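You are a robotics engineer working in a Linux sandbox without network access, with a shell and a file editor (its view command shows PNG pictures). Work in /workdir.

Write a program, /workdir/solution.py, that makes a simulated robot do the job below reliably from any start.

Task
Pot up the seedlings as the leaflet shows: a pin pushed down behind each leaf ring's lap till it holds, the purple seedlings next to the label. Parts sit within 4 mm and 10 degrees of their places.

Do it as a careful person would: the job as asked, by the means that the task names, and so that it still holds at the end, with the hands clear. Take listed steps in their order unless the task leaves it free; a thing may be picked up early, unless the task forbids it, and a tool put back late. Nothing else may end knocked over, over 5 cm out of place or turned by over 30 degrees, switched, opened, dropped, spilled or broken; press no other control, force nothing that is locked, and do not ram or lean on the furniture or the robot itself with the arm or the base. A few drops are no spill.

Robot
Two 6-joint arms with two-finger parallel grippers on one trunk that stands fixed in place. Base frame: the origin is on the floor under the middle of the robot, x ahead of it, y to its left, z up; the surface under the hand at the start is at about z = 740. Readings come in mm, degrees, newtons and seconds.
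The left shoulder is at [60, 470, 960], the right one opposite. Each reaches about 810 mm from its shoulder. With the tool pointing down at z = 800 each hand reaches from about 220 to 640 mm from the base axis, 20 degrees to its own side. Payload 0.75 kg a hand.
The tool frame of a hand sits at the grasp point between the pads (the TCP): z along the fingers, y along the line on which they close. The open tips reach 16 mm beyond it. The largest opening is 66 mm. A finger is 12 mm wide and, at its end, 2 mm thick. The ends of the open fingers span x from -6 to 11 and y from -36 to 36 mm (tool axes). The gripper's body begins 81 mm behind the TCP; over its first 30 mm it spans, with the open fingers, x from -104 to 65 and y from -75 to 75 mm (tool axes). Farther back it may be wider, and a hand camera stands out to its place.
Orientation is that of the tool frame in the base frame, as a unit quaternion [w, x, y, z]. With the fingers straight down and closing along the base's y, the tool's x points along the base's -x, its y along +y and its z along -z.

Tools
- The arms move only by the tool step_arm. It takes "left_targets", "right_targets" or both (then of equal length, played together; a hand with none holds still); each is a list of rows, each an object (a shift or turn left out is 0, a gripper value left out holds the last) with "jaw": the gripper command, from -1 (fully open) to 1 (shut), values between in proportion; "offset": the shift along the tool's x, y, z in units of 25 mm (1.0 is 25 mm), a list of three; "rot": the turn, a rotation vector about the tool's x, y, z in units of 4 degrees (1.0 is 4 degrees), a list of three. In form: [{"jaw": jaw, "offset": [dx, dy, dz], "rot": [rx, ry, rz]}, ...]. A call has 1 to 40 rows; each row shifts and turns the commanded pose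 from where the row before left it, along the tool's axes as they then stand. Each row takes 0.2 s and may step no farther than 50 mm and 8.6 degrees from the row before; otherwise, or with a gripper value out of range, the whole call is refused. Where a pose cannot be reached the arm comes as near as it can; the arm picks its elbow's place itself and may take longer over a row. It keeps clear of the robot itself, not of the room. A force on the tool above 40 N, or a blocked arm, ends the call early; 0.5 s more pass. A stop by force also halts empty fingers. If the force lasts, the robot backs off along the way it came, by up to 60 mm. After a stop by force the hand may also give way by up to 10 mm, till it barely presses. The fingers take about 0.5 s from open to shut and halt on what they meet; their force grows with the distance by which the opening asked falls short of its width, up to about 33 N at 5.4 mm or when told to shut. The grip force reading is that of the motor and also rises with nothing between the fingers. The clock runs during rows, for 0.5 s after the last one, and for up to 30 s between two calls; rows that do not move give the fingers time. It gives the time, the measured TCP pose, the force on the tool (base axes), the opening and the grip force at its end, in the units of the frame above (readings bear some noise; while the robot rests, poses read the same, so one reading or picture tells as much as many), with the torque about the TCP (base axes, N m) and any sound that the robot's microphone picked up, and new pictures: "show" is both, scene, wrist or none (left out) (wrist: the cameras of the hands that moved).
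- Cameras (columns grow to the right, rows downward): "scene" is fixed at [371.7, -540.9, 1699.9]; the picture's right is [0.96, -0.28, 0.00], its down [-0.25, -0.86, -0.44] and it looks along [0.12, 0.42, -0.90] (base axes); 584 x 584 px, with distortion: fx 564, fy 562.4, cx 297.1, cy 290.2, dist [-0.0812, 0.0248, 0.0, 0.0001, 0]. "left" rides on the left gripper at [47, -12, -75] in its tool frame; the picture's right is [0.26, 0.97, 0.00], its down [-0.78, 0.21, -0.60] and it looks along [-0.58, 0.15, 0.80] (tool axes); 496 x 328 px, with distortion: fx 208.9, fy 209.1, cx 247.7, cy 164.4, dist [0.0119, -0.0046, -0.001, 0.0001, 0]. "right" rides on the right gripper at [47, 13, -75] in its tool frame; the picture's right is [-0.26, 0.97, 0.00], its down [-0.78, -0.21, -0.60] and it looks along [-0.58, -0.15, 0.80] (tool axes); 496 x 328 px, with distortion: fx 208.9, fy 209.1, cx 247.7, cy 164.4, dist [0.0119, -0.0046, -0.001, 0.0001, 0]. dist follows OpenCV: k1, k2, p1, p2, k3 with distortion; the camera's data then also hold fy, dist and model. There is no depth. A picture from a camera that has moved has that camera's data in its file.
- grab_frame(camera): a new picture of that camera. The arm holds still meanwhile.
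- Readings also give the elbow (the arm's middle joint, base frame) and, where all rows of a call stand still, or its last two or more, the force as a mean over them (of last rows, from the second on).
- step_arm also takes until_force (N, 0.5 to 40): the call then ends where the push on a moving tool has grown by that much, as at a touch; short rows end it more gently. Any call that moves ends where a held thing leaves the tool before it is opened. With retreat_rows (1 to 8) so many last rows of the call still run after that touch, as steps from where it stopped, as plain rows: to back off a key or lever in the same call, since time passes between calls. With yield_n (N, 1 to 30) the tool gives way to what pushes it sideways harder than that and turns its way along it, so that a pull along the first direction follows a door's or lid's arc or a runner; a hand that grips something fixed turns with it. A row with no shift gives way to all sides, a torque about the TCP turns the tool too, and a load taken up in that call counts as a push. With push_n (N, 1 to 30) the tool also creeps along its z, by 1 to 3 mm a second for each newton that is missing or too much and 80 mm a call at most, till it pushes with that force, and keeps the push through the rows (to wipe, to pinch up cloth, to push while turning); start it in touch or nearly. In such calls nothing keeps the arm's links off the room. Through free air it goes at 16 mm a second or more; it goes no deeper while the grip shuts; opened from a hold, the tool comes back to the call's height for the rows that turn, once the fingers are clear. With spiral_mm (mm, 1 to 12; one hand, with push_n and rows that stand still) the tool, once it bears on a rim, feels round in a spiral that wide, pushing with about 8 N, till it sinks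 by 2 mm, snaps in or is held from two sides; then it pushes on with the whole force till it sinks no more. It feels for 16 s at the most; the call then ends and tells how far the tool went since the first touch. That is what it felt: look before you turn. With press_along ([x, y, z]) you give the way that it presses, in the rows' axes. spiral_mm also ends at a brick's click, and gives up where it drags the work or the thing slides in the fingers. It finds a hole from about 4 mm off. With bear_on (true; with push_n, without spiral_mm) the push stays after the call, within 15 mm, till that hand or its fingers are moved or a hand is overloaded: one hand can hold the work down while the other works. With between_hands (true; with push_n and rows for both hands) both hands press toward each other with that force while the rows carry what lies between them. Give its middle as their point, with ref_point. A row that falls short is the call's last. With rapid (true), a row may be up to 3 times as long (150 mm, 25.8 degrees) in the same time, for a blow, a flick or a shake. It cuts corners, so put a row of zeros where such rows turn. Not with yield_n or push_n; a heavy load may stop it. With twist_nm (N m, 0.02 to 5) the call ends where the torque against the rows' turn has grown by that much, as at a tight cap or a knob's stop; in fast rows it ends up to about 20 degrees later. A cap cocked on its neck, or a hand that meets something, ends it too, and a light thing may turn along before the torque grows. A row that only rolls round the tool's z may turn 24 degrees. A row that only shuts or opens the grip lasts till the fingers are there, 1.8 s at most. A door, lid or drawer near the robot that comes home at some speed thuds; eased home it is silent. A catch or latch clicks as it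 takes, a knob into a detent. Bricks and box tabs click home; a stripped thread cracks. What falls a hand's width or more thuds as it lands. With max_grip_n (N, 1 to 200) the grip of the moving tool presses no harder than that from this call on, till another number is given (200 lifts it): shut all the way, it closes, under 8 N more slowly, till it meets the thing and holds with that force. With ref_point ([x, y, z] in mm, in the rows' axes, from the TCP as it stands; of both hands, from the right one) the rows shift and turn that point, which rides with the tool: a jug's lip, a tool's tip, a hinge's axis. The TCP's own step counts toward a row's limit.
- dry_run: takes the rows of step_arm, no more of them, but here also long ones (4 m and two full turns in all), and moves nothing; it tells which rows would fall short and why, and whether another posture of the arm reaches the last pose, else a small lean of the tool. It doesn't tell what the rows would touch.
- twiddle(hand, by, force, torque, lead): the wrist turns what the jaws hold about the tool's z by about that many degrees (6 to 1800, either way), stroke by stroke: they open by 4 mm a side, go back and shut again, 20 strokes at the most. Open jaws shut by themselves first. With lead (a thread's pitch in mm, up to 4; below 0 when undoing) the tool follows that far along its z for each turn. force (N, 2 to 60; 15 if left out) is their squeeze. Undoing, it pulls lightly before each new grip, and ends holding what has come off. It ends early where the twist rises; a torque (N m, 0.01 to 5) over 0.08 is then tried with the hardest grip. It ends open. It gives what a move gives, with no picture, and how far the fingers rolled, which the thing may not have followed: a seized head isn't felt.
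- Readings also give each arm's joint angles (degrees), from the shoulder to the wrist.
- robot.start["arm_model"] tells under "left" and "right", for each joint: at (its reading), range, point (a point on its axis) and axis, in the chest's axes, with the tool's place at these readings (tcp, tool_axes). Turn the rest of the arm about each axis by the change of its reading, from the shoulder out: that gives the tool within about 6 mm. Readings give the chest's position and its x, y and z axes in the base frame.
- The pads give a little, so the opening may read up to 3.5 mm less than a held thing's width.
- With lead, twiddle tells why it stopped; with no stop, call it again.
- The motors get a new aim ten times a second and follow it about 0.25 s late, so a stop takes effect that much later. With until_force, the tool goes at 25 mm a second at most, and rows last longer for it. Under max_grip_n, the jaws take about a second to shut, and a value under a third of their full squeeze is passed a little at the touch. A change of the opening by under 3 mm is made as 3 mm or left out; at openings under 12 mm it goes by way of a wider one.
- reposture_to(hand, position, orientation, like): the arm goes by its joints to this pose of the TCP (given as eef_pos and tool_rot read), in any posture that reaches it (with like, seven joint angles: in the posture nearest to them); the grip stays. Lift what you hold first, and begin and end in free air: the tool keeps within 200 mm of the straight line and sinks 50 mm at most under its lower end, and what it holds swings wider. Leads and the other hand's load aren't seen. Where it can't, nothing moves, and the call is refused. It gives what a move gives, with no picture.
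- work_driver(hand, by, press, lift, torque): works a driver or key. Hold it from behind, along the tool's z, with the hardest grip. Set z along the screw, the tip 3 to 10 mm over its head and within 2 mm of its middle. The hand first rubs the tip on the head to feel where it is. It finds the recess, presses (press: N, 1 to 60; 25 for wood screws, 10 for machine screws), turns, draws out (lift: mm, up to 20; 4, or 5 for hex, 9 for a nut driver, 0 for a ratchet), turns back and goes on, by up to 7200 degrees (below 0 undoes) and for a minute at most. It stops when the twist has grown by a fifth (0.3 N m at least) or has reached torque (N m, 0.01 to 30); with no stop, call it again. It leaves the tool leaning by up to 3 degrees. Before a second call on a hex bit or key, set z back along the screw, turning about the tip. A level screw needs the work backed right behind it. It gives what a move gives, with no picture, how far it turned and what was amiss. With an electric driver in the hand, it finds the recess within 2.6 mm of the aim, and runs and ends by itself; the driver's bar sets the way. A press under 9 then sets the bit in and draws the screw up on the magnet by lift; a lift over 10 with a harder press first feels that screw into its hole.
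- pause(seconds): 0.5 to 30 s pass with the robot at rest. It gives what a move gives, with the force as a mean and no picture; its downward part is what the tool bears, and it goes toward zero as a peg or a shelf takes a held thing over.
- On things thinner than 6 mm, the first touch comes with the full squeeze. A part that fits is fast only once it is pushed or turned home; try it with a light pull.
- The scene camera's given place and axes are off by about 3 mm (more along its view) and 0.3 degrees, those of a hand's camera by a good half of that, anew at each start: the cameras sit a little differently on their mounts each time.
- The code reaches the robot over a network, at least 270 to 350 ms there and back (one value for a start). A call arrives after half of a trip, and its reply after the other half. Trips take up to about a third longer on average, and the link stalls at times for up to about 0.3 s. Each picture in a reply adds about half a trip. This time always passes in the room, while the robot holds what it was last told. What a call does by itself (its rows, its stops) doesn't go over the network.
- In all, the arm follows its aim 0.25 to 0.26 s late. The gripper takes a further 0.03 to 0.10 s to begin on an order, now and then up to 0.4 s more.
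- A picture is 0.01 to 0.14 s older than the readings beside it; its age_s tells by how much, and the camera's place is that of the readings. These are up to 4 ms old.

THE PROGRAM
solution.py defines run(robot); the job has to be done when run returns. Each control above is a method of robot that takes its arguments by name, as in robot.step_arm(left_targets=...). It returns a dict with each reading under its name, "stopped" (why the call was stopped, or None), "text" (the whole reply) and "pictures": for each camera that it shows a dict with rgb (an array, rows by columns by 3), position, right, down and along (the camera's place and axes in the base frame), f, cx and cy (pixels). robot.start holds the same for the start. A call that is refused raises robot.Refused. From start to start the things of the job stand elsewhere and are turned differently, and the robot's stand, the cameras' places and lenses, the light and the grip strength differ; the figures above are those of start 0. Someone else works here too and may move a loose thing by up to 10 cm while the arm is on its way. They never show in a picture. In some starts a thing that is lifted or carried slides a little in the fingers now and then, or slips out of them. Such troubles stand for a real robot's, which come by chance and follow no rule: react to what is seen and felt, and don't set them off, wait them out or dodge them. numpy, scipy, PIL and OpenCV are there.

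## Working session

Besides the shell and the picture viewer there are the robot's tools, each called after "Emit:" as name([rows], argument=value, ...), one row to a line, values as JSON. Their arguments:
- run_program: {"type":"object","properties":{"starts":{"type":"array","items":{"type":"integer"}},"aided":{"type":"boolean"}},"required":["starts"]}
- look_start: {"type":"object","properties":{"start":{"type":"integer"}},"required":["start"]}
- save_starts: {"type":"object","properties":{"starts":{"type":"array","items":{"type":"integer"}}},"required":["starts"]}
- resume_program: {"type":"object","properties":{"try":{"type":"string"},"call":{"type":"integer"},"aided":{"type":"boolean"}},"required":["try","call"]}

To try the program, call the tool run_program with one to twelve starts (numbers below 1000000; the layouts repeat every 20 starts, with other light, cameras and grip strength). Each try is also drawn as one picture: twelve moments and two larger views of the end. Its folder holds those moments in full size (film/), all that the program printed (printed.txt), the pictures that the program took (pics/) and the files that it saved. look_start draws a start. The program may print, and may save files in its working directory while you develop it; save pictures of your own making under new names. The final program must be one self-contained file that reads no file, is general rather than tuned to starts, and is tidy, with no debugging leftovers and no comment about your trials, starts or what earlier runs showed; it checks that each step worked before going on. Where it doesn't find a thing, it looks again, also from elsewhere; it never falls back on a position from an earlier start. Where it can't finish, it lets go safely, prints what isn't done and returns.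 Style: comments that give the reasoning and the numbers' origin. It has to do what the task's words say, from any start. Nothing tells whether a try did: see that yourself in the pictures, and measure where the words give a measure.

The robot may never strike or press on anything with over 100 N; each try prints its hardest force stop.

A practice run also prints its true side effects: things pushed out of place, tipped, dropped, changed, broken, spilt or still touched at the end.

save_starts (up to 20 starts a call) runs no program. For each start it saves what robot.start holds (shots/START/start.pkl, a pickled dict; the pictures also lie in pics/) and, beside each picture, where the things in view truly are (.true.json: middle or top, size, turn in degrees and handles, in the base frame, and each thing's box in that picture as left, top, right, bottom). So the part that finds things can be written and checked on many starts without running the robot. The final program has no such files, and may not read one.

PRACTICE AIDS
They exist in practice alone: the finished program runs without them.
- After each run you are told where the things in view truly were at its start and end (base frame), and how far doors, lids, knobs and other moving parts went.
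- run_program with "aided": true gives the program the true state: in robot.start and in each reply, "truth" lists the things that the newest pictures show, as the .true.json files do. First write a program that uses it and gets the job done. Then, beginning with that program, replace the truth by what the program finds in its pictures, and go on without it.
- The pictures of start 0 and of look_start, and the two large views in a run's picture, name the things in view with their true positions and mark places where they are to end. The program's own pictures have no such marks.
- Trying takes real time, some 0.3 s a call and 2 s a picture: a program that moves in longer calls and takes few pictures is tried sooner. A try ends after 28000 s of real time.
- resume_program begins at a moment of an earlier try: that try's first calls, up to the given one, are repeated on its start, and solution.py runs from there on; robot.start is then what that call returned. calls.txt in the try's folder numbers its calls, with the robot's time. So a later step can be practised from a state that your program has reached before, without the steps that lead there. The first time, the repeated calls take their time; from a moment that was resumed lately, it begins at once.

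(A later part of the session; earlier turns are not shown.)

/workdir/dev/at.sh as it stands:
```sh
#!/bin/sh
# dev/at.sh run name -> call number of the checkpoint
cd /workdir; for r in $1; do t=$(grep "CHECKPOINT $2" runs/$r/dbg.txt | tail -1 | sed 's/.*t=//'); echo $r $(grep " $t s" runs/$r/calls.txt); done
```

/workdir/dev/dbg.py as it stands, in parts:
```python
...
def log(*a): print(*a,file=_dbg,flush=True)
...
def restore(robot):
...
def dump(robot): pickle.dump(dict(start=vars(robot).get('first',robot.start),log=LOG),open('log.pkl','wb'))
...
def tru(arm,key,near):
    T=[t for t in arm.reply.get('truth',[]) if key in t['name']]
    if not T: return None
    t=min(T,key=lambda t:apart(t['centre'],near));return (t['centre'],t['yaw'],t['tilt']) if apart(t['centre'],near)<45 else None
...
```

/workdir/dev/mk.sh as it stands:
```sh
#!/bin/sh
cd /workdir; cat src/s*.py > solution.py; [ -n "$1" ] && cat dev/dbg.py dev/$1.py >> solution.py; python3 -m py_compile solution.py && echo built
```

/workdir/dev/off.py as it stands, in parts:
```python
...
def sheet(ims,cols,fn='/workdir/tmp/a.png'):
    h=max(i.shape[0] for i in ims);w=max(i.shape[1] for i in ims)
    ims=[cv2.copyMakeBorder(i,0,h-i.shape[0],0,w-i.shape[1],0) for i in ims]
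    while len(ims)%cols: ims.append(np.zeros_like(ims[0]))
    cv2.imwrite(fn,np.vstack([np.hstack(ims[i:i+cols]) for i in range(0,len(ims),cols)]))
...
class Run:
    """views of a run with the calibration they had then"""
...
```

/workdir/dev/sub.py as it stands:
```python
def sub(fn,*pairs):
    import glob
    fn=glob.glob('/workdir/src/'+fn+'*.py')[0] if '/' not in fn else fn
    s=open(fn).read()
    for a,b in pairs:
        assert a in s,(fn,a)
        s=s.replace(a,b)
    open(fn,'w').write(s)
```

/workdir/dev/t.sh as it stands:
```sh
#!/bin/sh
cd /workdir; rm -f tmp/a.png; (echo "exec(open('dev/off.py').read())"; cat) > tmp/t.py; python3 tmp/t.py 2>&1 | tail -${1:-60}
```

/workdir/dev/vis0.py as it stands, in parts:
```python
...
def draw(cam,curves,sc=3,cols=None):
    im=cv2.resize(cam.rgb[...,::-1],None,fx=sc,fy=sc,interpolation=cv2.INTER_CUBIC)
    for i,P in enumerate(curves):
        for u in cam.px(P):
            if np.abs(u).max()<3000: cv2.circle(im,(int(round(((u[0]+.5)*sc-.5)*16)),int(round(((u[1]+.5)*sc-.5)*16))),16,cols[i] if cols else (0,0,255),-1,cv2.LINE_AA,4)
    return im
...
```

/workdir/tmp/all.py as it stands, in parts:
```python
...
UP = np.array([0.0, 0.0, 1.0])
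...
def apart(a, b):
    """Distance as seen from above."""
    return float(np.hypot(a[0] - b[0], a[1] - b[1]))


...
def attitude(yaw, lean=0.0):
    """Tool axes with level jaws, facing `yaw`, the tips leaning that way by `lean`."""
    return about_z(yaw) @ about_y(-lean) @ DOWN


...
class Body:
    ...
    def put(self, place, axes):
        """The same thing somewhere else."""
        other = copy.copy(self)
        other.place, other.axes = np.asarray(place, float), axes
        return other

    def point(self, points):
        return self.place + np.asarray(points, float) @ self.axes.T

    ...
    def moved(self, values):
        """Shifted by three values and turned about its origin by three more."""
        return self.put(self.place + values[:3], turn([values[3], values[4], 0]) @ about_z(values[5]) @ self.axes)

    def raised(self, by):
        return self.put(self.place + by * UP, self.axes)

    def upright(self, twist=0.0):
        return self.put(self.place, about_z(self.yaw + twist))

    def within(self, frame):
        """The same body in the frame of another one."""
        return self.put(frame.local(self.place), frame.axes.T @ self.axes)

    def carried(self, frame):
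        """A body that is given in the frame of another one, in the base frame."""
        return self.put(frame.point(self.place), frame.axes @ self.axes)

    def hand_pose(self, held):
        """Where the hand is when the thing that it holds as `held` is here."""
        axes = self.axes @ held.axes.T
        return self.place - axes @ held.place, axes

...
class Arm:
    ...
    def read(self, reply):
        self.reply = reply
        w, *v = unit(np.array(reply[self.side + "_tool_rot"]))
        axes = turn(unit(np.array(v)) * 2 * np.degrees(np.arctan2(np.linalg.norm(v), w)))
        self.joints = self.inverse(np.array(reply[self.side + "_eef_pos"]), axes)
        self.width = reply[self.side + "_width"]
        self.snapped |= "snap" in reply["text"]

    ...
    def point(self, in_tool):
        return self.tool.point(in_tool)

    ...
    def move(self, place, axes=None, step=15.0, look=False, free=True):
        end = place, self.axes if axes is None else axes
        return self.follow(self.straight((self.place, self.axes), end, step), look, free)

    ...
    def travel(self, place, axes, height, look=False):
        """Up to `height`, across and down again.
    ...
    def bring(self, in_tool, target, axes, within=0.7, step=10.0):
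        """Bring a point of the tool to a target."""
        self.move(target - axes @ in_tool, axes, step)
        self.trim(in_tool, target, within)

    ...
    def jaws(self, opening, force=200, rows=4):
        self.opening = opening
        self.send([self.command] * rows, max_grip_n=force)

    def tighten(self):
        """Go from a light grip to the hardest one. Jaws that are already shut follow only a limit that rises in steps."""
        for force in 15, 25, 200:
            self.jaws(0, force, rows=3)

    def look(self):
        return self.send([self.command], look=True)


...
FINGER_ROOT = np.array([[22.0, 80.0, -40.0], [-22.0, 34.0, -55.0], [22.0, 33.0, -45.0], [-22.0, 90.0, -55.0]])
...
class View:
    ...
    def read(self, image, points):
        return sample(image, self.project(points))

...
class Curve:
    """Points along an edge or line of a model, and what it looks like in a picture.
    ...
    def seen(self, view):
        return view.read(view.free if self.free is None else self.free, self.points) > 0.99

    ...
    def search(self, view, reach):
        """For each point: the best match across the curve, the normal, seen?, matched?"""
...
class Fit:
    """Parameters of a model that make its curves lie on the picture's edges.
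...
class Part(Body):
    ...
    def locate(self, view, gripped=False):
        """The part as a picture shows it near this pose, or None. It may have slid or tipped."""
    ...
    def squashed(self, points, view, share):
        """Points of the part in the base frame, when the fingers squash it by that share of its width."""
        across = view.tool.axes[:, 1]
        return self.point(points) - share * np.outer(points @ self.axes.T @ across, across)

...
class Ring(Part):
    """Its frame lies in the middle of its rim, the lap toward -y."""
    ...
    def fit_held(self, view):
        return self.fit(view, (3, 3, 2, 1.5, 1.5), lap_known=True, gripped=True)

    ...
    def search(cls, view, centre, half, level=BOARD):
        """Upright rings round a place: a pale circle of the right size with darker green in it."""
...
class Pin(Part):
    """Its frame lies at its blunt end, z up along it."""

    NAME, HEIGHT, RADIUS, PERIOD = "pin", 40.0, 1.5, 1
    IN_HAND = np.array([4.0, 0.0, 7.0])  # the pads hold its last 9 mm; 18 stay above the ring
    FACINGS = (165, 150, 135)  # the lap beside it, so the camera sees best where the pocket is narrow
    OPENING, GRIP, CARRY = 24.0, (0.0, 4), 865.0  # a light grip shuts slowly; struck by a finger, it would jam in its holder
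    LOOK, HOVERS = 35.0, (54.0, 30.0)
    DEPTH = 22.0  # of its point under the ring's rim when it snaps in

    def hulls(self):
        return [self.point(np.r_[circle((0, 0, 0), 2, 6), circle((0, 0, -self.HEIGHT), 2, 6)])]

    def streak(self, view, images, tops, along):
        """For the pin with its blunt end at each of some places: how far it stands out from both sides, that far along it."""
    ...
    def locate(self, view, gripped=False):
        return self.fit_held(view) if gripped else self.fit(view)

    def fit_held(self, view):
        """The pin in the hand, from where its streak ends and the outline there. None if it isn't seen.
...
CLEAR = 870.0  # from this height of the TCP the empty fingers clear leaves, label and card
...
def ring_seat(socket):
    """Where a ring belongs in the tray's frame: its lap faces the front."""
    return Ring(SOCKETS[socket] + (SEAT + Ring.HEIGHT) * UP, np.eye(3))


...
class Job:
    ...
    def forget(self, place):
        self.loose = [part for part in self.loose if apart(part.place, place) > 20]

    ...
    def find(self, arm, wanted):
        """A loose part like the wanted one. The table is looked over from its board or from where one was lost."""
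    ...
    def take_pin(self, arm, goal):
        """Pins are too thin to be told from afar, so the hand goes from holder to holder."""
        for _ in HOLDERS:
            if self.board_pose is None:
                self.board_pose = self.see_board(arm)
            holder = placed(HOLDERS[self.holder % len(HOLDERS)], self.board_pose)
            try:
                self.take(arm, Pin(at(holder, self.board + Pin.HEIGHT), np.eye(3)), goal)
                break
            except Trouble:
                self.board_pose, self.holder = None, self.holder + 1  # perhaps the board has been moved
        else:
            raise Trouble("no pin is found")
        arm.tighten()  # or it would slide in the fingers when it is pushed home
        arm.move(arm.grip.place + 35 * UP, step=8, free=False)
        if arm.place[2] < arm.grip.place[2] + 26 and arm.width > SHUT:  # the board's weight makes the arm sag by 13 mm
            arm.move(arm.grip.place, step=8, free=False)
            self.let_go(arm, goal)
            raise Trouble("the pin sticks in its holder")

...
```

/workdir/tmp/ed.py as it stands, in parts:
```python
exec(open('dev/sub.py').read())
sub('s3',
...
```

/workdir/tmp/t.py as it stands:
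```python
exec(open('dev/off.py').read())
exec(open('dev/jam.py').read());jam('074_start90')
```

```bash
cd /workdir; python3 - <<'E'
exec(open('dev/sub.py').read())
sub('s2',('''    def tighten(self):
        """Go from a light grip to the hardest one. Jaws that are already shut follow only a limit that rises in steps."""
        for force in 15, 25, 200:
            self.jaws(0, force, rows=3)

''',''))
sub('s9',('''        arm.tighten()  # or it would slide in the fingers when it is pushed home
''',''))
sub('s6',("24.0, (0.0, 4), 865.0  # a light grip shuts slowly; struck by a finger, it would jam in its holder","24.0, (0.0, 200), 865.0  # to be pushed home, it needs the hardest grip"))
E
sed -i '/tighten/d' dev/e20.py; dev/t.sh <<'E'
import re
for f in sorted(glob.glob('runs/05[0-9]*/dbg.txt')+glob.glob('runs/06*/dbg.txt')+glob.glob('runs/070*/dbg.txt')):
    L=open(f).read().split('\n')
    for i,l in enumerate(L):
        if l.startswith("take ('ring'") and 'TROUBLE' in next((m for m in L[i+1:] if m.startswith('carry')),''):
            R=Run(f.split('/')[1]);n=int(next(m for m in L[i:] if 'view' in m).split()[1]);t=eval(re.search(r"'true', (\(.*?\)),",l).group(1))
            before=[x for x in R.log[n-1]['reply']['truth'] if 'ring' in x['name'] and apart(x['centre'],t[0])<10][0]
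            after=next(((x['centre'],x['yaw'],x['tilt']) for m in R.log[n:n+12] for x in m['reply']['truth'] if 'ring' in x['name'] and (apart(x['centre'],t[0])<30 or x['tilt']>45)),None)
            print(f.split('/')[1],(before['centre'],before['yaw']),t,after,[(R.log[k]['reply']['left_width'],R.log[k]['reply']['left_grip_force']) for k in (n,n+1)],[m[-40:] for m in L[i+1:i+5] if 'STOP' in m or 'SOUND' in m])
E
```

```text
053_start44 ([499.0, 341.0, 765.0], -61.0) ([500.0, 342.0, 765.0], -60.0, 0) ([549.0, -37.0, 757.0], -135.0, 90) [(34.5, 0.1), (34.5, 0.1)] []
053_start54 ([429.0, 89.0, 774.0], -178.0) ([430.0, 87.0, 771.0], 180.0, 0) ([429.0, 87.0, 771.0], 179.0, 0) [(34.5, 0.1), (34.5, 0.1)] []
053_start55 ([403.0, 349.0, 765.0], -85.0) ([404.0, 346.0, 765.0], -83.0, 0) ([408.0, 346.0, 765.0], -84.0, 0) [(34.4, 0.1), (34.4, 0.1)] []
059_start44 ([341.0, 435.0, 765.0], -81.0) ([341.0, 435.0, 765.0], -79.0, 0) ([343.0, 435.0, 765.0], -79.0, 0) [(34.8, 0.0), (34.8, 0.1)] ['now the  [345.54 436.63 793.91] 35.5 1.5']
066_start81 ([309.0, 348.0, 765.0], -133.0) ([308.0, 348.0, 765.0], -132.0, 0) ([310.0, 346.0, 765.0], -132.0, 0) [(35.0, 0.0), (35.0, 0.1)] []
070_start84 ([425.0, 426.0, 765.0], -36.0) ([425.0, 426.0, 766.0], -35.0, 0) ([444.0, 187.0, 757.0], 1.0, 90) [(35.0, 0.1), (35.0, 0.1)] []
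070_start85 ([469.0, 464.0, 765.0], -30.0) ([471.0, 464.0, 765.0], -29.0, 0) ([475.0, 464.0, 765.0], -29.0, 0) [(35.0, 0.0), (35.0, 0.0)] []
070_start85 ([551.0, 386.0, 765.0], -55.0) ([552.0, 386.0, 765.0], -54.0, 0) ([556.0, 385.0, 765.0], -53.0, 0) [(34.7, 0.1), (34.7, 0.1)] []
070_start87 ([368.0, 438.0, 765.0], -128.0) ([367.0, 438.0, 765.0], -127.0, 0) ([370.0, 437.0, 765.0], -126.0, 0) [(35.0, 0.1), (35.0, 0.0)] []
070_start89 ([320.0, 481.0, 765.0], -74.0) ([321.0, 481.0, 765.0], -73.0, 0) ([321.0, 480.0, 765.0], -74.0, 0) [(34.6, 0.0), (34.6, 0.1)] []
070_start91 ([409.0, 289.0, 765.0], -85.0) ([408.0, 288.0, 765.0], -84.0, 0) ([411.0, 286.0, 765.0], -84.0, 0) [(34.9, 0.0), (34.9, 0.1)] []
```

```bash
cd /workdir; python3 - <<'E'
import glob,re
for f in sorted(glob.glob('runs/053*/dbg.txt')+glob.glob('runs/059*/dbg.txt')+glob.glob('runs/066*/dbg.txt')+glob.glob('runs/070*/dbg.txt')):
    L=open(f).read().split('\n');out=[];last=None
    for i,l in enumerate(L):
        if l.startswith("take ('") and not l.startswith("take ('pin"):
            kind=l[7]
            nxt=next((m for m in L[i+1:] if m.startswith('carry')),'')
            m=re.findall(r"\[([^\]]*)\]",nxt)
            if kind!=last: out.append(' '+kind+':');last=kind
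            out.append('%.0f'%(float(m[0].split(',')[2])) if m else 'LOST')
    if out: print(f.split('/')[1],' '.join(out))
E
```

```text
053_start41  r: -1 -0 -0 -1 1 1  s: 6 6 6 5 7 6 7 8 6 5 8 6  l: -6
053_start42  r: 1 0 -0 2 1 -0  s: 6 7 6 5 7 5 7 7 7 7 7 7  l: -5
053_start44  r: 0 -0 LOST 2 3 1 1
053_start45  r: 1 -0 -1 0 0 1  s: 6 8 5 6 5 8 6 7 7 7 7 5  l: -0
053_start47  r: 1 -0 0 0 0 -0  s: 6 5 7 7 7 5 7 6 9 6 6 6  l: -1
053_start50  r: -1 0 -0 1 0 0  s: 6 9 6 6 6 9 7 7 6 7 7 7  l: -6
053_start54  r: 1 0 LOST -1 -1 0
053_start55  r: LOST 0 -0 -1 1 -0 -0  s: 6 6 6 6 6 6 6 8 7 6 6 7  l: -6
053_start57  r: 0 1 -0 1 0 1  s: 6 7 6 6 5 5 7 9 7 6 7 8  l: -7
053_start58  r: 1 1 -0 -0 1 1  s: 7 8 6 9 6 4 7 7 7 5 7 4  l: -5
053_start66  r: 1 0 -0 -0 1 0  s: 7 8 4 4 7 8 5 9 6 5 6 5  l: -1
059_start44  r: 1 1 -1 LOST -1 0 0  s: 8 7 6 8 8 6 6 6 8 8 7 7  l: -5
059_start48  r: -1 -0 -2 1 -1 -0  s: 5 7 6 5 5 6 6 6 5 6 7 5  l: -7
059_start50  r: 0 0 -0 1 5 0 7  s: 7 8 6 7 6 5 6 7 6 6 8 8  l: -3
059_start54  r: -1 -0 0 -0 -1 1  s: 6 4 7 3 7 6 8 6 8 6 6 7  l: -4
059_start59  r: -0 0 -2 -0 1 -0  s: 6 5 8 5 6 6 5 6 6 5 7 5  l: -6
059_start60  r: 1 1 -0 -1 0 2  s: 7 7 5 6 6 7 8 6 8 4 6 8  l: -5
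059_start61  r: 2 1 0 1 0 1  s: 7 7 6 9 7 9 8 8 6 9 6 6  l: -6
059_start62  r: 0 0 -0 -1 -0 2  s: 7 8 8 8 6 9 7 5 7 8 7 9  l: -6
066_start74  r: 0 -0 2 0 0 1  s: 9 5 6 6 6 6 6 10 8 6 6 8  l: -3
066_start75  r: -3 0 -2 0 0 1  s: 5 8 5 4 5 5 6 6 5 8 6 8  l: -2
066_start76  r: -0 0 -1 1 2 0  s: 6 4 8 6 8 6 8 8 7 5 7 6  l: -1
066_start77  r: -0 -0 -0 2 -0 -0  s: 6 8 6 5 6 5 6 6 6 7 7 7  l: -4
066_start78  r: 0 0 -2 0 0 0  s: 6 8 6 5 6 6 9 6 6 7 7 7  l: -4
066_start79  r: 0 0 -0 1 1 3  s: 4 9 8 8 6 6 6 6 6 7 7 8  l: -7
066_start80  r: -0 0 0 1 -1 1  s: 6 9 7 5 6 7 7 4 7 5 6 4  l: -4
066_start81  r: -1 0 -1 1 LOST -0 1  s: 7 7 6 4 7 7 7 8 7 5 8 6  l: -5
066_start82  r: -0 -1 -1 0 0 0  s: 6 6 6 8 7 6 6 8 7 7 7 7  l: -5
066_start83  r: -0 -0 0 0 1 0
070_start84  r: 0 LOST 0 -1 1 0
070_start85  r: 1 LOST -2 LOST -3 1 4 0 8  s: 5 9 6 6 6 8 7 8 5 7 7 8  l: -2
070_start86  r: 0 -1 1 -1 -1 1  s: 6 5 6 7 7 6 6 6 8 7 6 4  l: 2
070_start87  r: -1 0 0 1 LOST -2 -0  s: 6 6 8 8 6 8 4 6 6 6 7 5  l: 3
070_start88  r: -1 1 -0 1 0 -1  s: 6 4 6 5 7 8 8 6 8 9 7 7  l: -3
070_start89  r: 1 2 1 1 2 LOST -1  s: 7 6 6 7 6 5 6 6 7 6 8 8  l: -7
070_start90  r: 0 2 0 -0 0 1
070_start91  r: LOST -1 1 2 0 -0 3  s: 7 6 6 7 6 6 6 6 6 6 8 7  l: -6
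070_start92  r: 0 2 1 -2 0 1 7  s: 6 9 6 7 6 6 7 5 7 4 6 5  l: -5
070_start93  r: -0 -1 0 0 -1 1  s: 6 5 6 7 6 8 6 6 7 6 7 7  l: -7
```

```bash
cd /workdir; grep -il "wall" dev/e*.py; grep -l -i "broken\|broke" runs/0[0-4]*/printed.txt | head; for f in dev/e[3-9].py dev/e1[0-4].py; do echo "== $f: $(grep -n 'jaws' $f | head -3 | cut -c1-170)"; done
```

```text
== dev/e3.py: 
== dev/e4.py: 
== dev/e5.py: 11:    L.jaws(0,20,rows=8,look=True);say(L,'shut')
18:    L.jaws(OPEN);say(L)
== dev/e6.py: 
== dev/e7.py: 5:trace(Arm,'jaws',lambda s,a,r:(a,s.width,s.place,s.reply[s.side+'_grip_force']))
== dev/e8.py: 19:trace(Arm,'jaws',lambda s,a,r:(a,s.width,s.place,s.reply[s.side+'_grip_force'],s.force))
== dev/e9.py: 
== dev/e10.py: 
== dev/e11.py: 
== dev/e12.py: 22:            a.jaws(20,look=True);st('open')
== dev/e13.py: 
== dev/e14.py: 19:            a.jaws(0,force,8,look=True);log(s['name'],force,'w',a.width,a.reply['right_grip_force'],a.point(TIP),tru(a,'seedl',c))
21:            a.move(a.place-30*UP,step=6,free=False);a.jaws(OPEN);a.move(a.place+60*UP,look=True);log('  after',tru(a,'seedl',c))
```

```bash
cd /workdir; cut -c1-200 dev/e8.py; for d in runs/0[12]*; do echo "$d: $(grep -o "GRIP[A-Z, ]* = [^#]*" $d/solution.py | head -1) $(grep -i -c 'by its wall\|wall grip' $d/solution.py)"; done | sort -u -t_ -k1,1 | head -30; ls runs/020*
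```

```text
def B(b): return None if b is None else (b.place.round(1),round(float(b.yaw),1),round(b.tilt,1))
def tru(arm,key,near):
    T=[t for t in arm.reply.get('truth',[]) if key in t['name']]
    if not T: return None
    t=min(T,key=lambda t:apart(t['centre'],near));return t['centre'],t['yaw'],t['tilt']
_fr=fit_ring
def fit_ring(view,*a,**k):
    r=_fr(view,*a,**k)
    import inspect
    if inspect.stack()[1].function!='search_rings':
        t=tru(view.arm,'ring',a[0].place)
        if t: t=((np.array(t[0])+about_z(t[1])@[0,2.5,17]).round(1),t[1],t[2])
        log(' fit_ring',view.n,B(r),r and (r.lap,round(r.fit.share,2),r.fit.values[6].round(1),r.in_hand(view).place),'true',t)
    return r
trace(Job,'track_tray',lambda s,a,r:(r,s.tray))
trace(Job,'find_rings',lambda s,a,r:[B(x) for x in s.loose_rings])
trace(Job,'seat_ring',lambda s,a,r:(B(s.rings[a[0]]),s.left.reply['time']))
trace(Arm,'jaws',lambda s,a,r:(a,s.width,s.place,s.reply[s.side+'_grip_force'],s.force))
_mv=Arm.move
def _move(self,*a,**k):
    r=_mv(self,*a,**k)
    if k.get('free')==False: log(' pressed',self.place,'to',a[0],self.force,tru(self,'ring',self.place),self.reply['text'][:0])
    return r
Arm.move=_move
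_tr=Arm.trim
def _trim(self,in_tool,target,*a,**k):
    m0=target-self.point(in_tool);t0=self.reply['time'];_tr(self,in_tool,target,*a,**k);log(' trim',m0,'->',target-self.point(in_tool),'%.1fs'%(self.reply['time']-t0))
Arm.trim=_trim
def run(robot):
    j=Job(robot)
    try:
        park(j.right)
        V=j.get_bearings(j.left)
        j.mat=Mat(V,j.tray)
        j.fetch_tray()
        for k in range(6): j.seat_ring(k)
        j.see_tray()
        a=j.left
        for x,y,tw,h in (350,300,0,900),(450,300,0,900),(550,300,0,900),(400,280,30,860),(500,280,30,860),(400,280,-40,860),(500,280,-40,860):
            look_at(a,(x,y,770),tw,5,h)
    except Trouble as e: log('TROUBLE',e)
    finally: dump(robot)
runs/010_start10:  0
runs/011_start7:  0
runs/012_start7:  0
runs/013_start0: GRIP = 4.0   0
runs/014_start0: GRIP = 4.0   0
runs/015_start0: GRIP = 8.0   0
runs/016_start0:  0
runs/017_start0:  0
runs/018_start0:  0
runs/019_start0:  0
runs/020_start0:  0
runs/021_start0:  0
runs/022_start0:  0
runs/023_start0:  0
runs/024_start0:  0
runs/025_start0:  0
runs/026_start0:  0
runs/027_start0:  0
runs/028_start0:  0
runs/029_start0:  0
calls.txt
dbg.txt
film.png
printed.txt
solution.py
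```

```bash
cd /workdir; for d in runs/01[3-9]* runs/020* runs/021*; do echo "== $d"; grep -n -i "jaws(\|GRIP =" $d/solution.py | grep -v "def \|OPEN\|20, " | cut -c1-190 | head -4; grep -m2 "^jaws.*" $d/dbg.txt >/dev/null; done; cut -c1-220 dev/e9.py | tail -22; cut -c1-200 runs/016*/dbg.txt | grep -v view | tail -20
```

```text
== runs/013_start0
760:RING_GRIP = 4.0  # N; it is only a rolled leaf
1057:        arm.jaws(0, RING_GRIP, 8)
1086:        arm.jaws(52, rows=3)
== runs/013_start7
760:RING_GRIP = 4.0  # N; it is only a rolled leaf
1057:        arm.jaws(0, RING_GRIP, 8)
1086:        arm.jaws(52, rows=3)
== runs/014_start0
760:RING_GRIP = 4.0  # N; it is only a rolled leaf
1064:        arm.jaws(2 * RING_RADIUS - 5, RING_GRIP, 8)
1091:        arm.jaws(52, rows=3)
== runs/014_start7
760:RING_GRIP = 4.0  # N; it is only a rolled leaf
1064:        arm.jaws(2 * RING_RADIUS - 5, RING_GRIP, 8)
1091:        arm.jaws(52, rows=3)
== runs/015_start0
776:RING_GRIP = 8.0  # N; it is only a rolled leaf
1080:        arm.jaws(2 * RING_RADIUS - 6, RING_GRIP, 6)
1107:        arm.jaws(52, rows=3)
== runs/015_start7
776:RING_GRIP = 8.0  # N; it is only a rolled leaf
1080:        arm.jaws(2 * RING_RADIUS - 6, RING_GRIP, 6)
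1107:        arm.jaws(52, rows=3)
== runs/016_start0
1081:        arm.jaws(RING_GAP, 4, 6)
1108:        arm.jaws(52, rows=3)
== runs/016_start7
1081:        arm.jaws(RING_GAP, 4, 6)
1108:        arm.jaws(52, rows=3)
== runs/017_start0
1081:        arm.jaws(RING_GAP, 4, 6)
1108:        arm.jaws(52, rows=3)
== runs/017_start7
1081:        arm.jaws(RING_GAP, 4, 6)
1108:        arm.jaws(52, rows=3)
== runs/018_start0
1081:        arm.jaws(RING_GAP, 4, 6)
1108:        arm.jaws(52, rows=3)
== runs/019_start0
1091:        arm.jaws(RING_GAP, 4, 6)
1118:        arm.jaws(52, rows=3)
1153:        arm.jaws(0)
== runs/019_start12
1091:        arm.jaws(RING_GAP, 4, 6)
1118:        arm.jaws(52, rows=3)
1153:        arm.jaws(0)
== runs/020_start0
1091:        arm.jaws(RING_GAP, 4, 6)
1118:        arm.jaws(52, rows=3)
1153:        arm.jaws(0)
== runs/021_start0
1091:        arm.jaws(RING_GAP, 4, 6)
1118:        arm.jaws(52, rows=3)
1153:        arm.jaws(0)
def run(robot):
    a=Arm(robot,'left');r=Arm(robot,'right');park(r)
    def survey(tag):
        for place,facing in (((440,130,850.),-100),((440,130,850.),-40),((440,130,850.),20),((380,420,850.),0),((300,300,950.),-30)):
            a.travel(np.array(place),attitude(facing,0),900);base=a.joints.copy();L=[]
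            for s in (1,-1,1,-1,1,-1):
                c0=a.command.copy();c=base+s*np.array([1,1.6,1.2,1,1,1.]);a.send([c0+(c-c0)*k/3 for k in(1,2,3,3)]);L.append(a.command-a.joints)
            L=np.array(L);log(tag,place,facing,'mid',L.mean(0),'half',(L[::2]-L[1::2]).mean(0)/2)
    survey('first')
    p=np.array([350,300,980.]);rep=robot.reposture_to(hand='left',position=p.tolist(),orientation=[0,0,1,0]);log(rep['text'][:400])
    a.read(rep);a.command=a.inverse(p,DOWN);log(a.command-a.joints);a.middle=BAND_MIDDLE.copy()
    survey('reposture')
    a.travel(p,DOWN,900)
    try: a.send([a.command+[0,2,0,0,0,0]],until_force=0.5)
    except Trouble as e: log(e)
    log(a.reply['text'][:300]);a.middle=BAND_MIDDLE.copy()
    survey('stop')
 trim [ 0.   -0.45 -3.43] -> [ 0.66 -0.21  0.75] 2.0s
jaws ((52,), 51.7, array([521.79,  95.74, 787.94]), 0.0, array([-8.2,  6.6, -0.7]))
 fit_ring 26 (array([522.1,  93.9, 787.1]), -179.1, 1.5) (True, np.float64(1.0), np.float64(0.0), array([-1.44, -0.91, 51.04])) true (array([522. ,  95.5, 788. ]), -179.0, 0)
seat_ring ((array([-70.4,  25.8, 787.1]), -0.2, 1.5), 229.1)
 fit_ring 27 (array([371.8, 435.6, 782.9]), -128.1, 0.3) (True, np.float64(1.0), np.float64(0.0), array([ 4.36,  2.13, 47.01])) true (array([370. , 436.5, 782. ]), -128.0, 0)
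 trim [-1.29  2.75  0.56] -> [-0.24 -0.82 -0.55] 4.3s
 STOP left stopped in row 5 (left hand): the held thing left the tool; the commanded pose is now the  [374.35 435.31 783.06] 34.8 0.1
jaws ((34.8, 4, 6), 35.1, array([373.08, 438.66, 783.27]), 1.2, array([-0.4, -0.3,  3.2]))
 fit_ring 28 (array([381.4, 165.4, 819.8]), -178.2, 2.5) (True, np.float64(1.0), np.float64(3.0), array([ 1.47, -0.42,  0.57])) true (array([382.1, 165.5, 820. ]), -178.0, 1)
track_tray (1.3325759733714215, array([ 451.43,  117.73, -178.63]))
 fit_ring 29 (array([382.7, 165.1, 798.4]), -178.5, 1.6) (True, np.float64(1.0), np.float64(2.8), array([ 1.33, -0.39,  0.82])) true (array([384. , 165.5, 799. ]), -179.0, 1)
track_tray (0.5201199003320414, array([ 451.42,  117.48, -178.75]))
 trim [-2.1  -5.21 -1.18] -> [ 0.2  -1.26  0.9 ] 6.4s
 trim [ 0.2  -1.26 -3.6 ] -> [ 0.21 -0.4   0.1 ] 4.3s
jaws ((52,), 52.3, array([381.06, 161.15, 790.43]), 0.2, array([-1.2,  1.6,  1.3]))
 fit_ring 30 (array([379.9, 162.1, 786.8]), -177.5, 1.2) (True, np.float64(1.0), np.float64(0.0), array([-0.73,  0.48, 49.73])) true (array([380.1, 162.5, 788. ]), -177.0, 0)
seat_ring ((array([ 70.5, -46.2, 786.8]), 1.3, 1.2), 269.7)
 fit_ring 31 None None true (array([486.4, 469.4, 782. ]), -104.0, 0)
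seat_ring TROUBLE the ring is no longer where it was
TROUBLE the ring is no longer where it was
```

```bash
cd /workdir; cp -r src tmp/src_ctx12b; cat > dev/e29.py <<'E'
def run(robot):
    j=restore(robot);a=j.left
    try:
      for force,side,facing in [(3,1,90),(3,-1,90),(8,1,125),(8,-1,125),(15,-1,55),(200,1,55)]:
        part=j.find(a,ring_seat(0));a.opening=16
        for _ in range(2):
            part=part.upright();ax=attitude(facing,0).T;held=part.put([4,18.25*side,4],ax)
            part=part.locate(a.travel(*part.raised(45).hand_pose(held),CLEAR if not _ else 0,look=True)) or part
        part=part.upright()
        place,axes=part.hand_pose(held);a.move(place+25*UP,axes);a.bring(held.place,part.place,axes,1.0);a.look();log('ring',force,side,facing,tru(a,'ring',part.place))
        a.jaws(0,force,7);a.look();log(' grip',a.width,a.reply['left_grip_force'],tru(a,'ring',part.place))
        a.move(a.place+60*UP,look=True);log(' up',a.width,a.reply['left_grip_force'],tru(a,'ring',part.place))
        p=a.place;a.move(p+[0,-100,0],step=30);a.move(p,step=30,look=True);log(' shaken',a.width,a.reply['left_grip_force'],tru(a,'ring',part.place))
        a.move(place+1*UP,step=5);a.jaws(16);a.move(a.place+60*UP,look=True);log(' back',tru(a,'ring',part.place));j.forget(part.place)
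    finally: dump(robot)
E
dev/mk.sh e29; dev/at.sh 070_start84 tray
```

```text
built
070_start84 33 144.1 s step_arm
```

Emit:
resume_program(try="070_start84", call=33, aided=true)

```text
start 84: the program ran to its end; ended at 353 s after 83 calls; force stops 0; side effects: none; picture: runs/076_start84/film.png
truly, at the start (base frame, mm): black potting tray middle [436.0, 53.0, 757.0], turned -99.0 degrees; rolled leaf ring middle [341.0, 435.0, 765.0], turned -81.0 degrees; green plug seedling middle [316.0, -167.0, 789.0], turned -86.0 degrees; rolled leaf ring middle [334.0, 360.0, 765.0], turned -136.0 degrees; green plug seedling middle [436.0, -239.0, 789.0], turned -86.0 degrees; rolled leaf ring middle [425.0, 426.0, 765.0], turned -36.0 degrees; green plug seedling middle [327.0, -326.0, 789.0], turned -86.0 degrees; rolled leaf ring middle [416.0, 350.0, 765.0], turned -91.0 degrees; purple plug seedling middle [431.0, -159.0, 789.0], turned -86.0 degrees; rolled leaf ring middle [507.0, 421.0, 765.0], turned -116.0 degrees; purple plug seedling middle [321.0, -247.0, 789.0], turned -86.0 degrees; rolled leaf ring middle [499.0, 341.0, 765.0], turned -61.0 degrees; purple plug seedling middle [441.0, -336.0, 789.0], turned 143.0 degrees; yellow row label middle [525.0, -213.0, 789.0], turned -86.0 degrees; palm rib pin middle [329.0, 281.0, 768.0], turned 175.0 degrees; palm rib pin middle [373.0, 277.0, 768.0], turned 175.0 degrees
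truly, at the end (base frame, mm): black potting tray middle [388.0, 70.0, 757.0], turned -178.0 degrees; rolled leaf ring middle [341.0, 435.0, 765.0], turned -81.0 degrees; green plug seedling middle [316.0, -167.0, 789.0], turned -86.0 degrees; green plug seedling middle [436.0, -239.0, 789.0], turned -86.0 degrees; rolled leaf ring middle [426.0, 430.0, 765.0], turned -34.0 degrees; green plug seedling middle [327.0, -326.0, 789.0], turned -86.0 degrees; rolled leaf ring middle [418.0, 349.0, 765.0], turned -94.0 degrees; purple plug seedling middle [431.0, -159.0, 789.0], turned -86.0 degrees; rolled leaf ring middle [507.0, 421.0, 765.0], turned -112.0 degrees; purple plug seedling middle [321.0, -247.0, 789.0], turned -86.0 degrees; rolled leaf ring middle [501.0, 341.0, 765.0], turned -60.0 degrees; purple plug seedling middle [441.0, -336.0, 789.0], turned 143.0 degrees; yellow row label middle [525.0, -213.0, 789.0], turned -86.0 degrees; palm rib pin middle [504.0, 264.0, 768.0], turned 175.0 degrees; parts board middle [454.0, 355.0, 786.0], turned -96.0 degrees; parts board middle [406.0, -241.0, 754.0], turned -86.0 degrees
```

```bash
cd /workdir; grep -v view runs/076_start84/dbg.txt | cut -c1-170
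```

```text
state /workdir/runs/034_start4/tray.state
state /workdir/runs/040_start24/tray.state
state /workdir/runs/070_start84/tray.state
ring 3 1 90 ([416.0, 350.0, 765.0], -91.0, 0)
 grip 2.0 5.1 ([418.0, 350.0, 765.0], -98.0, 0)
 up 2.0 5.2 ([416.0, 350.0, 823.0], -98.0, 1)
 shaken 2.0 3.5 ([416.0, 351.0, 824.0], -97.0, 1)
 back ([417.0, 349.0, 765.0], -101.0, 0)
ring 3 -1 90 ([425.0, 426.0, 765.0], -36.0, 0)
 grip 2.0 5.5 ([425.0, 427.0, 765.0], -31.0, 1)
 up 2.0 4.9 ([425.0, 427.0, 825.0], -31.0, 1)
 shaken 2.2 3.7 ([426.0, 426.0, 826.0], -31.0, 1)
 back ([426.0, 427.0, 765.0], -31.0, 0)
ring 8 1 125 ([499.0, 341.0, 765.0], -61.0, 0)
 grip 1.4 16.3 ([500.0, 342.0, 765.0], -64.0, 1)
 up 1.4 16.8 ([500.0, 342.0, 824.0], -64.0, 1)
 shaken 1.4 17.1 ([500.0, 344.0, 825.0], -64.0, 1)
 back ([501.0, 341.0, 765.0], -60.0, 0)
ring 8 -1 125 ([507.0, 421.0, 765.0], -116.0, 0)
 grip 1.7 8.2 ([508.0, 422.0, 765.0], -112.0, 1)
 up 1.7 7.8 ([506.0, 422.0, 825.0], -112.0, 1)
 shaken 1.7 8.4 ([508.0, 423.0, 825.0], -112.0, 1)
 back ([507.0, 421.0, 765.0], -112.0, 0)
ring 15 -1 55 ([417.0, 349.0, 765.0], -101.0, 0)
 grip 1.4 16.6 ([419.0, 348.0, 765.0], -94.0, 0)
 up 1.4 16.9 ([419.0, 348.0, 824.0], -94.0, 0)
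 shaken 1.4 16.8 ([420.0, 348.0, 824.0], -94.0, 0)
 back ([418.0, 349.0, 765.0], -94.0, 0)
ring 200 1 55 ([426.0, 427.0, 765.0], -31.0, 0)
 grip 1.1 33.3 ([427.0, 428.0, 765.0], -36.0, 0)
 up 1.1 33.0 ([425.0, 427.0, 824.0], -36.0, 0)
 shaken 1.1 33.5 ([424.0, 428.0, 825.0], -36.0, 0)
 back ([426.0, 430.0, 765.0], -34.0, 0)
```

```bash
cd /workdir; dev/t.sh <<'E'
R=Run('076_start84');L=open('runs/076_start84/dbg.txt').read().split('\n');ims=[]
cfg=[(1,90),(-1,90),(1,125),(-1,125),(-1,55),(1,55)]
for (side,facing),i in zip(cfg,[i for i,l in enumerate(L) if l.startswith(' up')]):
    n=int(L[i-1].split()[1]);v=R[n];v.width=37.5;h=Ring([4,18.25*side,4],attitude(facing,0).T);r=h.carried(v.tool).fit_held(v)
    print(n,side,facing,r and (r.within(v.tool).place,r.sure,round(r.yaw,1),round(r.tilt,1),r.match.seen.sum(),r.match.scatter),L[i])
    ims.append(draw(v,r and r.match,sc=2,crop=(160,30,360,230),text=f'{side} {facing}'))
sheet(ims,3)
E
```

```text
5 1 90 (array([ 3.  , 17.17,  4.8 ]), np.True_, np.float64(-97.8), 0.9, np.int64(37), array([0.5 , 0.58, 1.61, 0.61, 1.01, 0.01, 0.62]))  up 2.0 5.2 ([416.0, 350.0, 823.0], -98.0, 1)
12 -1 90 None  up 2.0 4.9 ([425.0, 427.0, 825.0], -31.0, 1)
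19 1 125 None  up 1.4 16.8 ([500.0, 342.0, 824.0], -64.0, 1)
26 -1 125 None  up 1.7 7.8 ([506.0, 422.0, 825.0], -112.0, 1)
34 -1 55 None  up 1.4 16.9 ([419.0, 348.0, 824.0], -94.0, 0)
41 1 55 None  up 1.1 33.0 ([425.0, 427.0, 824.0], -36.0, 0)
```

View /workdir/tmp/a.png

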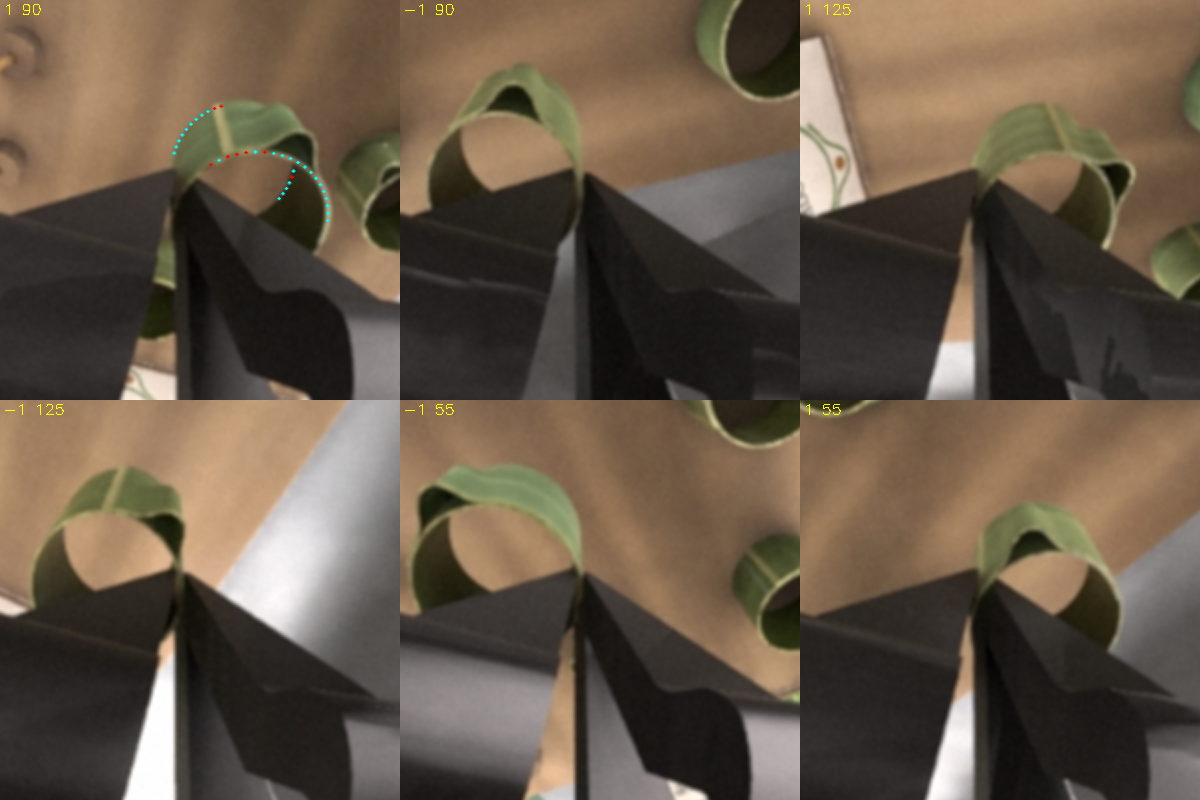

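```bash
cd /workdir; dev/t.sh <<'E'
R=Run('076_start84');L=open('runs/076_start84/dbg.txt').read().split('\n');ims=[]
cfg=[(1,90),(-1,90),(1,125),(-1,125),(-1,55),(1,55)]
for (side,facing),i in zip(cfg,[i for i,l in enumerate(L) if l.startswith(' up')]):
    n=int(L[i-1].split()[1]);v=R[n];h=Ring([4,18.25*side,4],attitude(facing,0).T).carried(v.tool)
    f=Fit(v,lambda x:[Curve(h.moved(x).point(h.RIM),v.light,'line',5)],np.zeros(6),[3,3,2,1.5,1.5,.01],(5,3,2))
    print(n,f.share,f.seen.sum(),h.moved(f.values).within(v.tool).place)
    ims.append(draw(v,f,sc=2,crop=(160,30,360,200),text=f'{side} {facing}',mask=True))
sheet(ims,3)
E
```

```text
5 0.75 20 [ 3.17 16.59  4.29]
12 0.3157894736842105 19 [  2.24 -16.19   3.85]
19 0.3 20 [ 3.24 18.    3.71]
26 0.2857142857142857 21 [  2.91 -17.56   3.83]
34 0.5238095238095238 21 [  3.81 -16.81   3.44]
41 0.3 20 [ 2.44 16.94  4.28]
```

View /workdir/tmp/a.png

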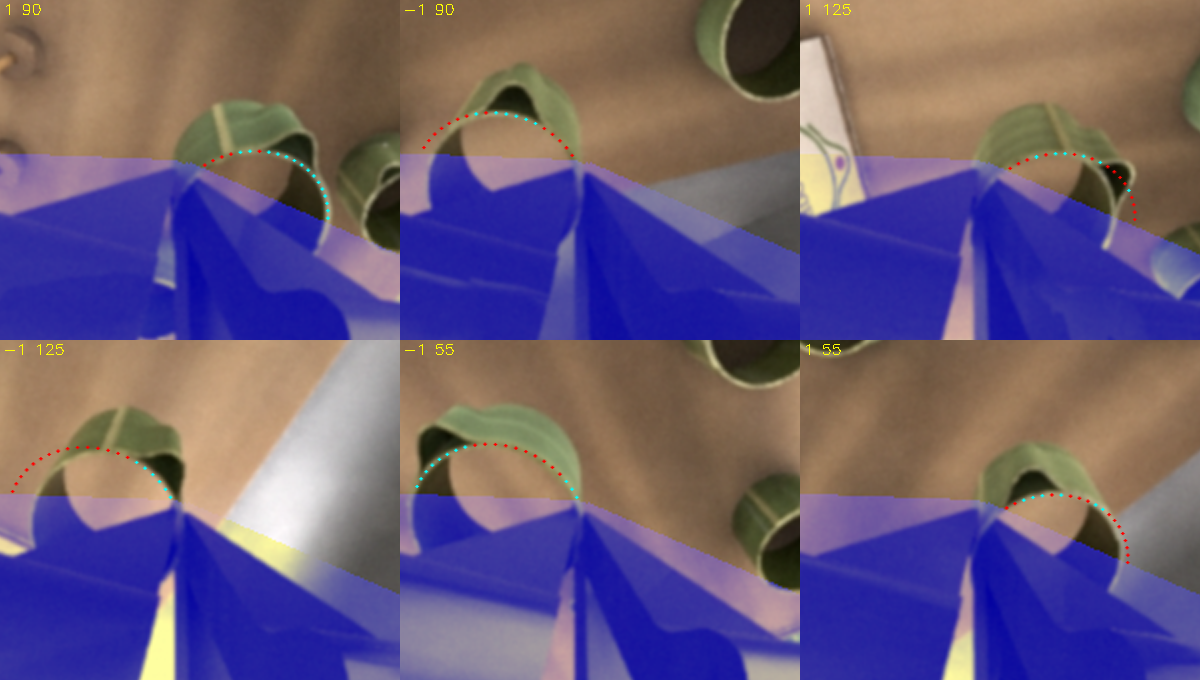

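```bash
cd /workdir; cat > dev/e29.py <<'E'
def run(robot):
    j=restore(robot);a=j.left
    try:
      part=j.find(a,ring_seat(0));a.opening=16;first=True
      for side,z,facing in itertools.product((-1,1),(9,5),range(75,112,5)):
        for _ in range(1+first):
            part=part.upright();ax=attitude(facing,0).T;held=part.put([4,18.25*side,z],ax)
            part=part.locate(a.travel(*part.raised(45).hand_pose(held),CLEAR if first else 0,look=True)) or part;first=False
        part=part.upright()
        place,axes=part.hand_pose(held);a.bring(held.place,part.place,axes,0.7);t0=tru(a,'ring',part.place)
        a.jaws(0,10,5);v=a.look();log('grip',v.n,side,z,facing,a.width,a.reply['left_grip_force'],'est %.0f'%part.yaw,t0,tru(a,'ring',part.place),part.within(a.tool).place)
        a.jaws(16,rows=3)
    finally: dump(robot)
E
dev/mk.sh e29
```

```text
built
```

Emit:
resume_program(try="070_start84", call=33, aided=true)

```text
start 84: the program ran to its end; ended at 549 s after 198 calls; force stops 0; side effects: none; picture: runs/077_start84/film.png
truly, at the start (base frame, mm): black potting tray middle [436.0, 53.0, 757.0], turned -99.0 degrees; rolled leaf ring middle [341.0, 435.0, 765.0], turned -81.0 degrees; green plug seedling middle [316.0, -167.0, 789.0], turned -86.0 degrees; rolled leaf ring middle [334.0, 360.0, 765.0], turned -136.0 degrees; green plug seedling middle [436.0, -239.0, 789.0], turned -86.0 degrees; rolled leaf ring middle [425.0, 426.0, 765.0], turned -36.0 degrees; green plug seedling middle [327.0, -326.0, 789.0], turned -86.0 degrees; rolled leaf ring middle [416.0, 350.0, 765.0], turned -91.0 degrees; purple plug seedling middle [431.0, -159.0, 789.0], turned -86.0 degrees; rolled leaf ring middle [507.0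, 421.0, 765.0], turned -116.0 degrees; purple plug seedling middle [321.0, -247.0, 789.0], turned -86.0 degrees; rolled leaf ring middle [499.0, 341.0, 765.0], turned -61.0 degrees; purple plug seedling middle [441.0, -336.0, 789.0], turned 143.0 degrees; yellow row label middle [525.0, -213.0, 789.0], turned -86.0 degrees; palm rib pin middle [329.0, 281.0, 768.0], turned 175.0 degrees; palm rib pin middle [373.0, 277.0, 768.0], turned 175.0 degrees
truly, at the end (base frame, mm): black potting tray middle [388.0, 70.0, 757.0], turned -178.0 degrees; rolled leaf ring middle [341.0, 435.0, 765.0], turned -81.0 degrees; green plug seedling middle [316.0, -167.0, 789.0], turned -86.0 degrees; green plug seedling middle [436.0, -239.0, 789.0], turned -86.0 degrees; rolled leaf ring middle [425.0, 426.0, 765.0], turned -36.0 degrees; green plug seedling middle [327.0, -326.0, 789.0], turned -86.0 degrees; rolled leaf ring middle [449.0, 358.0, 765.0], turned -102.0 degrees; purple plug seedling middle [431.0, -159.0, 789.0], turned -86.0 degrees; rolled leaf ring middle [506.0, 421.0, 765.0], turned -116.0 degrees; purple plug seedling middle [321.0, -247.0, 789.0], turned -86.0 degrees; rolled leaf ring middle [499.0, 341.0, 765.0], turned -61.0 degrees; purple plug seedling middle [441.0, -336.0, 789.0], turned 143.0 degrees; yellow row label middle [525.0, -213.0, 789.0], turned -86.0 degrees; palm rib pin middle [461.0, 268.0, 768.0], turned 175.0 degrees; palm rib pin middle [504.0, 264.0, 768.0], turned 175.0 degrees; palm rib pin middle [548.0, 260.0, 768.0], turned 175.0 degrees
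```

```bash
cd /workdir; grep STOP runs/077_start84/dbg.txt | cut -c1-170; dev/t.sh <<'E'
import re
R=Run('077_start84');L=open('runs/077_start84/dbg.txt').read().split('\n');ims=[]
FINGER_ROOT[[0,2],0]=17
for l in L:
  if l.startswith('grip'):
    n,side,z,facing=map(int,l.split()[1:5]);v=R[n];p=np.array([float(x) for x in re.findall(r'\[([^\]]*)\]',l)[-1].split()])
    yaw=[float(x) for x in re.findall(r'\], (-?[\d.]+),',l)];best=None
    for sq in (0,2,4,6):
        h=Ring([4,(18.25-sq/2)*side,p[2]],attitude(facing,0).T).carried(v.tool)
        f=Fit(v,lambda x:[Curve(h.moved(x).squashed(h.RIM,v,x[6]/36.5),v.light,'line',4)],[0]*6+[sq],[2,.5,.7,.5,.5,.01,1.5],(3,2,2))
        if best is None or f.hit.sum()>best[0].hit.sum(): best=f,h
    f,h=best;print(side,z,facing,*l.split()[5:9],yaw,'%.2f'%f.share,f.seen.sum(),h.moved(f.values).within(v.tool).place.round(1),'sq %.1f'%f.values[6])
    ims.append(draw(v,None,sc=1.5,crop=(165,55,265,165) if side<0 else (240,70,340,180),text=f'{side} {z} {facing}'))
sheet(ims,8)
E
```

```text
-1 9 75 1.7 10.7 est -91 [-91.0, -90.0] 1.00 25 [  3.3 -17.7   8.9] sq 0.3
-1 9 80 1.7 11.4 est -90 [-90.0, -88.0] 1.00 26 [  3.3 -17.6   9.6] sq 0.4
-1 9 85 1.7 11.0 est -88 [-88.0, -88.0] 1.00 26 [  3.5 -17.8   8.9] sq 0.3
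-1 9 90 1.7 11.1 est -88 [-88.0, -84.0] 1.00 26 [  3.4 -17.8  10.2] sq 0.2
-1 9 95 1.7 11.0 est -84 [-84.0, -84.0] 1.00 25 [  3.  -17.8  10. ] sq 0.2
-1 9 100 1.7 11.3 est -84 [-84.0, -81.0] 1.00 26 [  3.4 -17.7   9.8] sq 0.3
-1 9 105 1.7 11.4 est -81 [-81.0, -80.0] 1.00 26 [  3.3 -17.7   9.7] sq 0.5
-1 9 110 1.7 11.1 est -80 [-80.0, -77.0] 1.00 26 [  3.4 -17.9   8.7] sq 0.4
-1 5 75 1.7 10.9 est -77 [-77.0, -70.0] 1.00 24 [  3.1 -17.3   5.4] sq 1.2
-1 5 80 1.7 10.8 est -70 [-70.0, -67.0] 1.00 22 [  3.  -16.9   4.3] sq 1.7
-1 5 85 1.7 11.1 est -68 [-68.0, -66.0] 1.00 23 [  3.1 -16.7   5.9] sq 2.5
-1 5 90 1.4 11.1 est -66 [-66.0, -65.0] 1.00 23 [  3.  -16.4   4.5] sq 3.2
-1 5 95 1.7 11.2 est -65 [-65.0, -62.0] 1.00 23 [  3.1 -17.9   5.4] sq 0.6
-1 5 100 1.7 11.4 est -61 [-61.0, -57.0] 1.00 23 [  3.1 -17.1   4.5] sq 1.8
-1 5 105 1.7 11.4 est -58 [-57.0, -55.0] 1.00 24 [  3.1 -17.3   5.4] sq 1.3
-1 5 110 1.7 11.0 est -55 [-55.0, -51.0] 1.00 22 [  3.2 -16.9   3.8] sq 2.6
1 9 75 1.7 11.2 est -52 [-52.0, -53.0] 1.00 23 [ 3.2 17.7  8.6] sq -0.2
1 9 80 1.4 10.9 est -53 [-53.0, -61.0] 1.00 23 [ 2.6 17.9  8.8] sq -0.2
1 9 85 1.7 13.3 est -63 [-63.0, -67.0] 1.00 24 [ 3.2 17.9  9. ] sq -0.1
1 9 90 1.7 10.9 est -67 [-67.0, -69.0] 1.00 24 [ 3.6 18.   9.8] sq 0.1
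1 9 95 1.7 11.6 est -68 [-68.0, -69.0] 1.00 24 [ 3.2 17.6  8.6] sq 0.5
1 9 100 1.7 11.1 est -69 [-69.0, -69.0] 1.00 24 [ 3.2 17.7  8.6] sq -0.2
1 9 105 1.7 10.8 est -69 [-69.0, -71.0] 1.00 25 [ 3.2 17.7  9.4] sq 0.1
1 9 110 1.7 11.9 est -71 [-71.0, -74.0] 1.00 24 [ 3.4 17.9  8.8] sq -0.3
1 5 75 1.7 11.2 est -74 [-74.0, -78.0] 1.00 22 [ 2.9 16.9  5.2] sq 2.0
1 5 80 1.7 11.7 est -78 [-78.0, -83.0] 1.00 23 [ 3.  17.8  5.5] sq 0.0
1 5 85 1.4 10.9 est -83 [-83.0, -88.0] 1.00 20 [ 2.4 14.9  3.4] sq 5.5
1 5 90 1.7 10.4 est -88 [-88.0, -92.0] 1.00 22 [ 2.8 16.8  5. ] sq 2.2
1 5 95 1.7 10.1 est -90 [-91.0, -95.0] 1.00 22 [ 2.9 16.7  4.7] sq 2.1
1 5 100 1.4 11.1 est -94 [-94.0, -98.0] 1.00 22 [ 3.  16.7  5.4] sq 2.0
1 5 105 1.7 10.9 est -99 [-98.0, -101.0] 1.00 22 [ 3.1 17.2  5.5] sq 1.4
1 5 110 1.7 10.7 est -101 [-101.0, -102.0] 1.00 21 [ 2.6 16.9  5.4] sq 2.0
```

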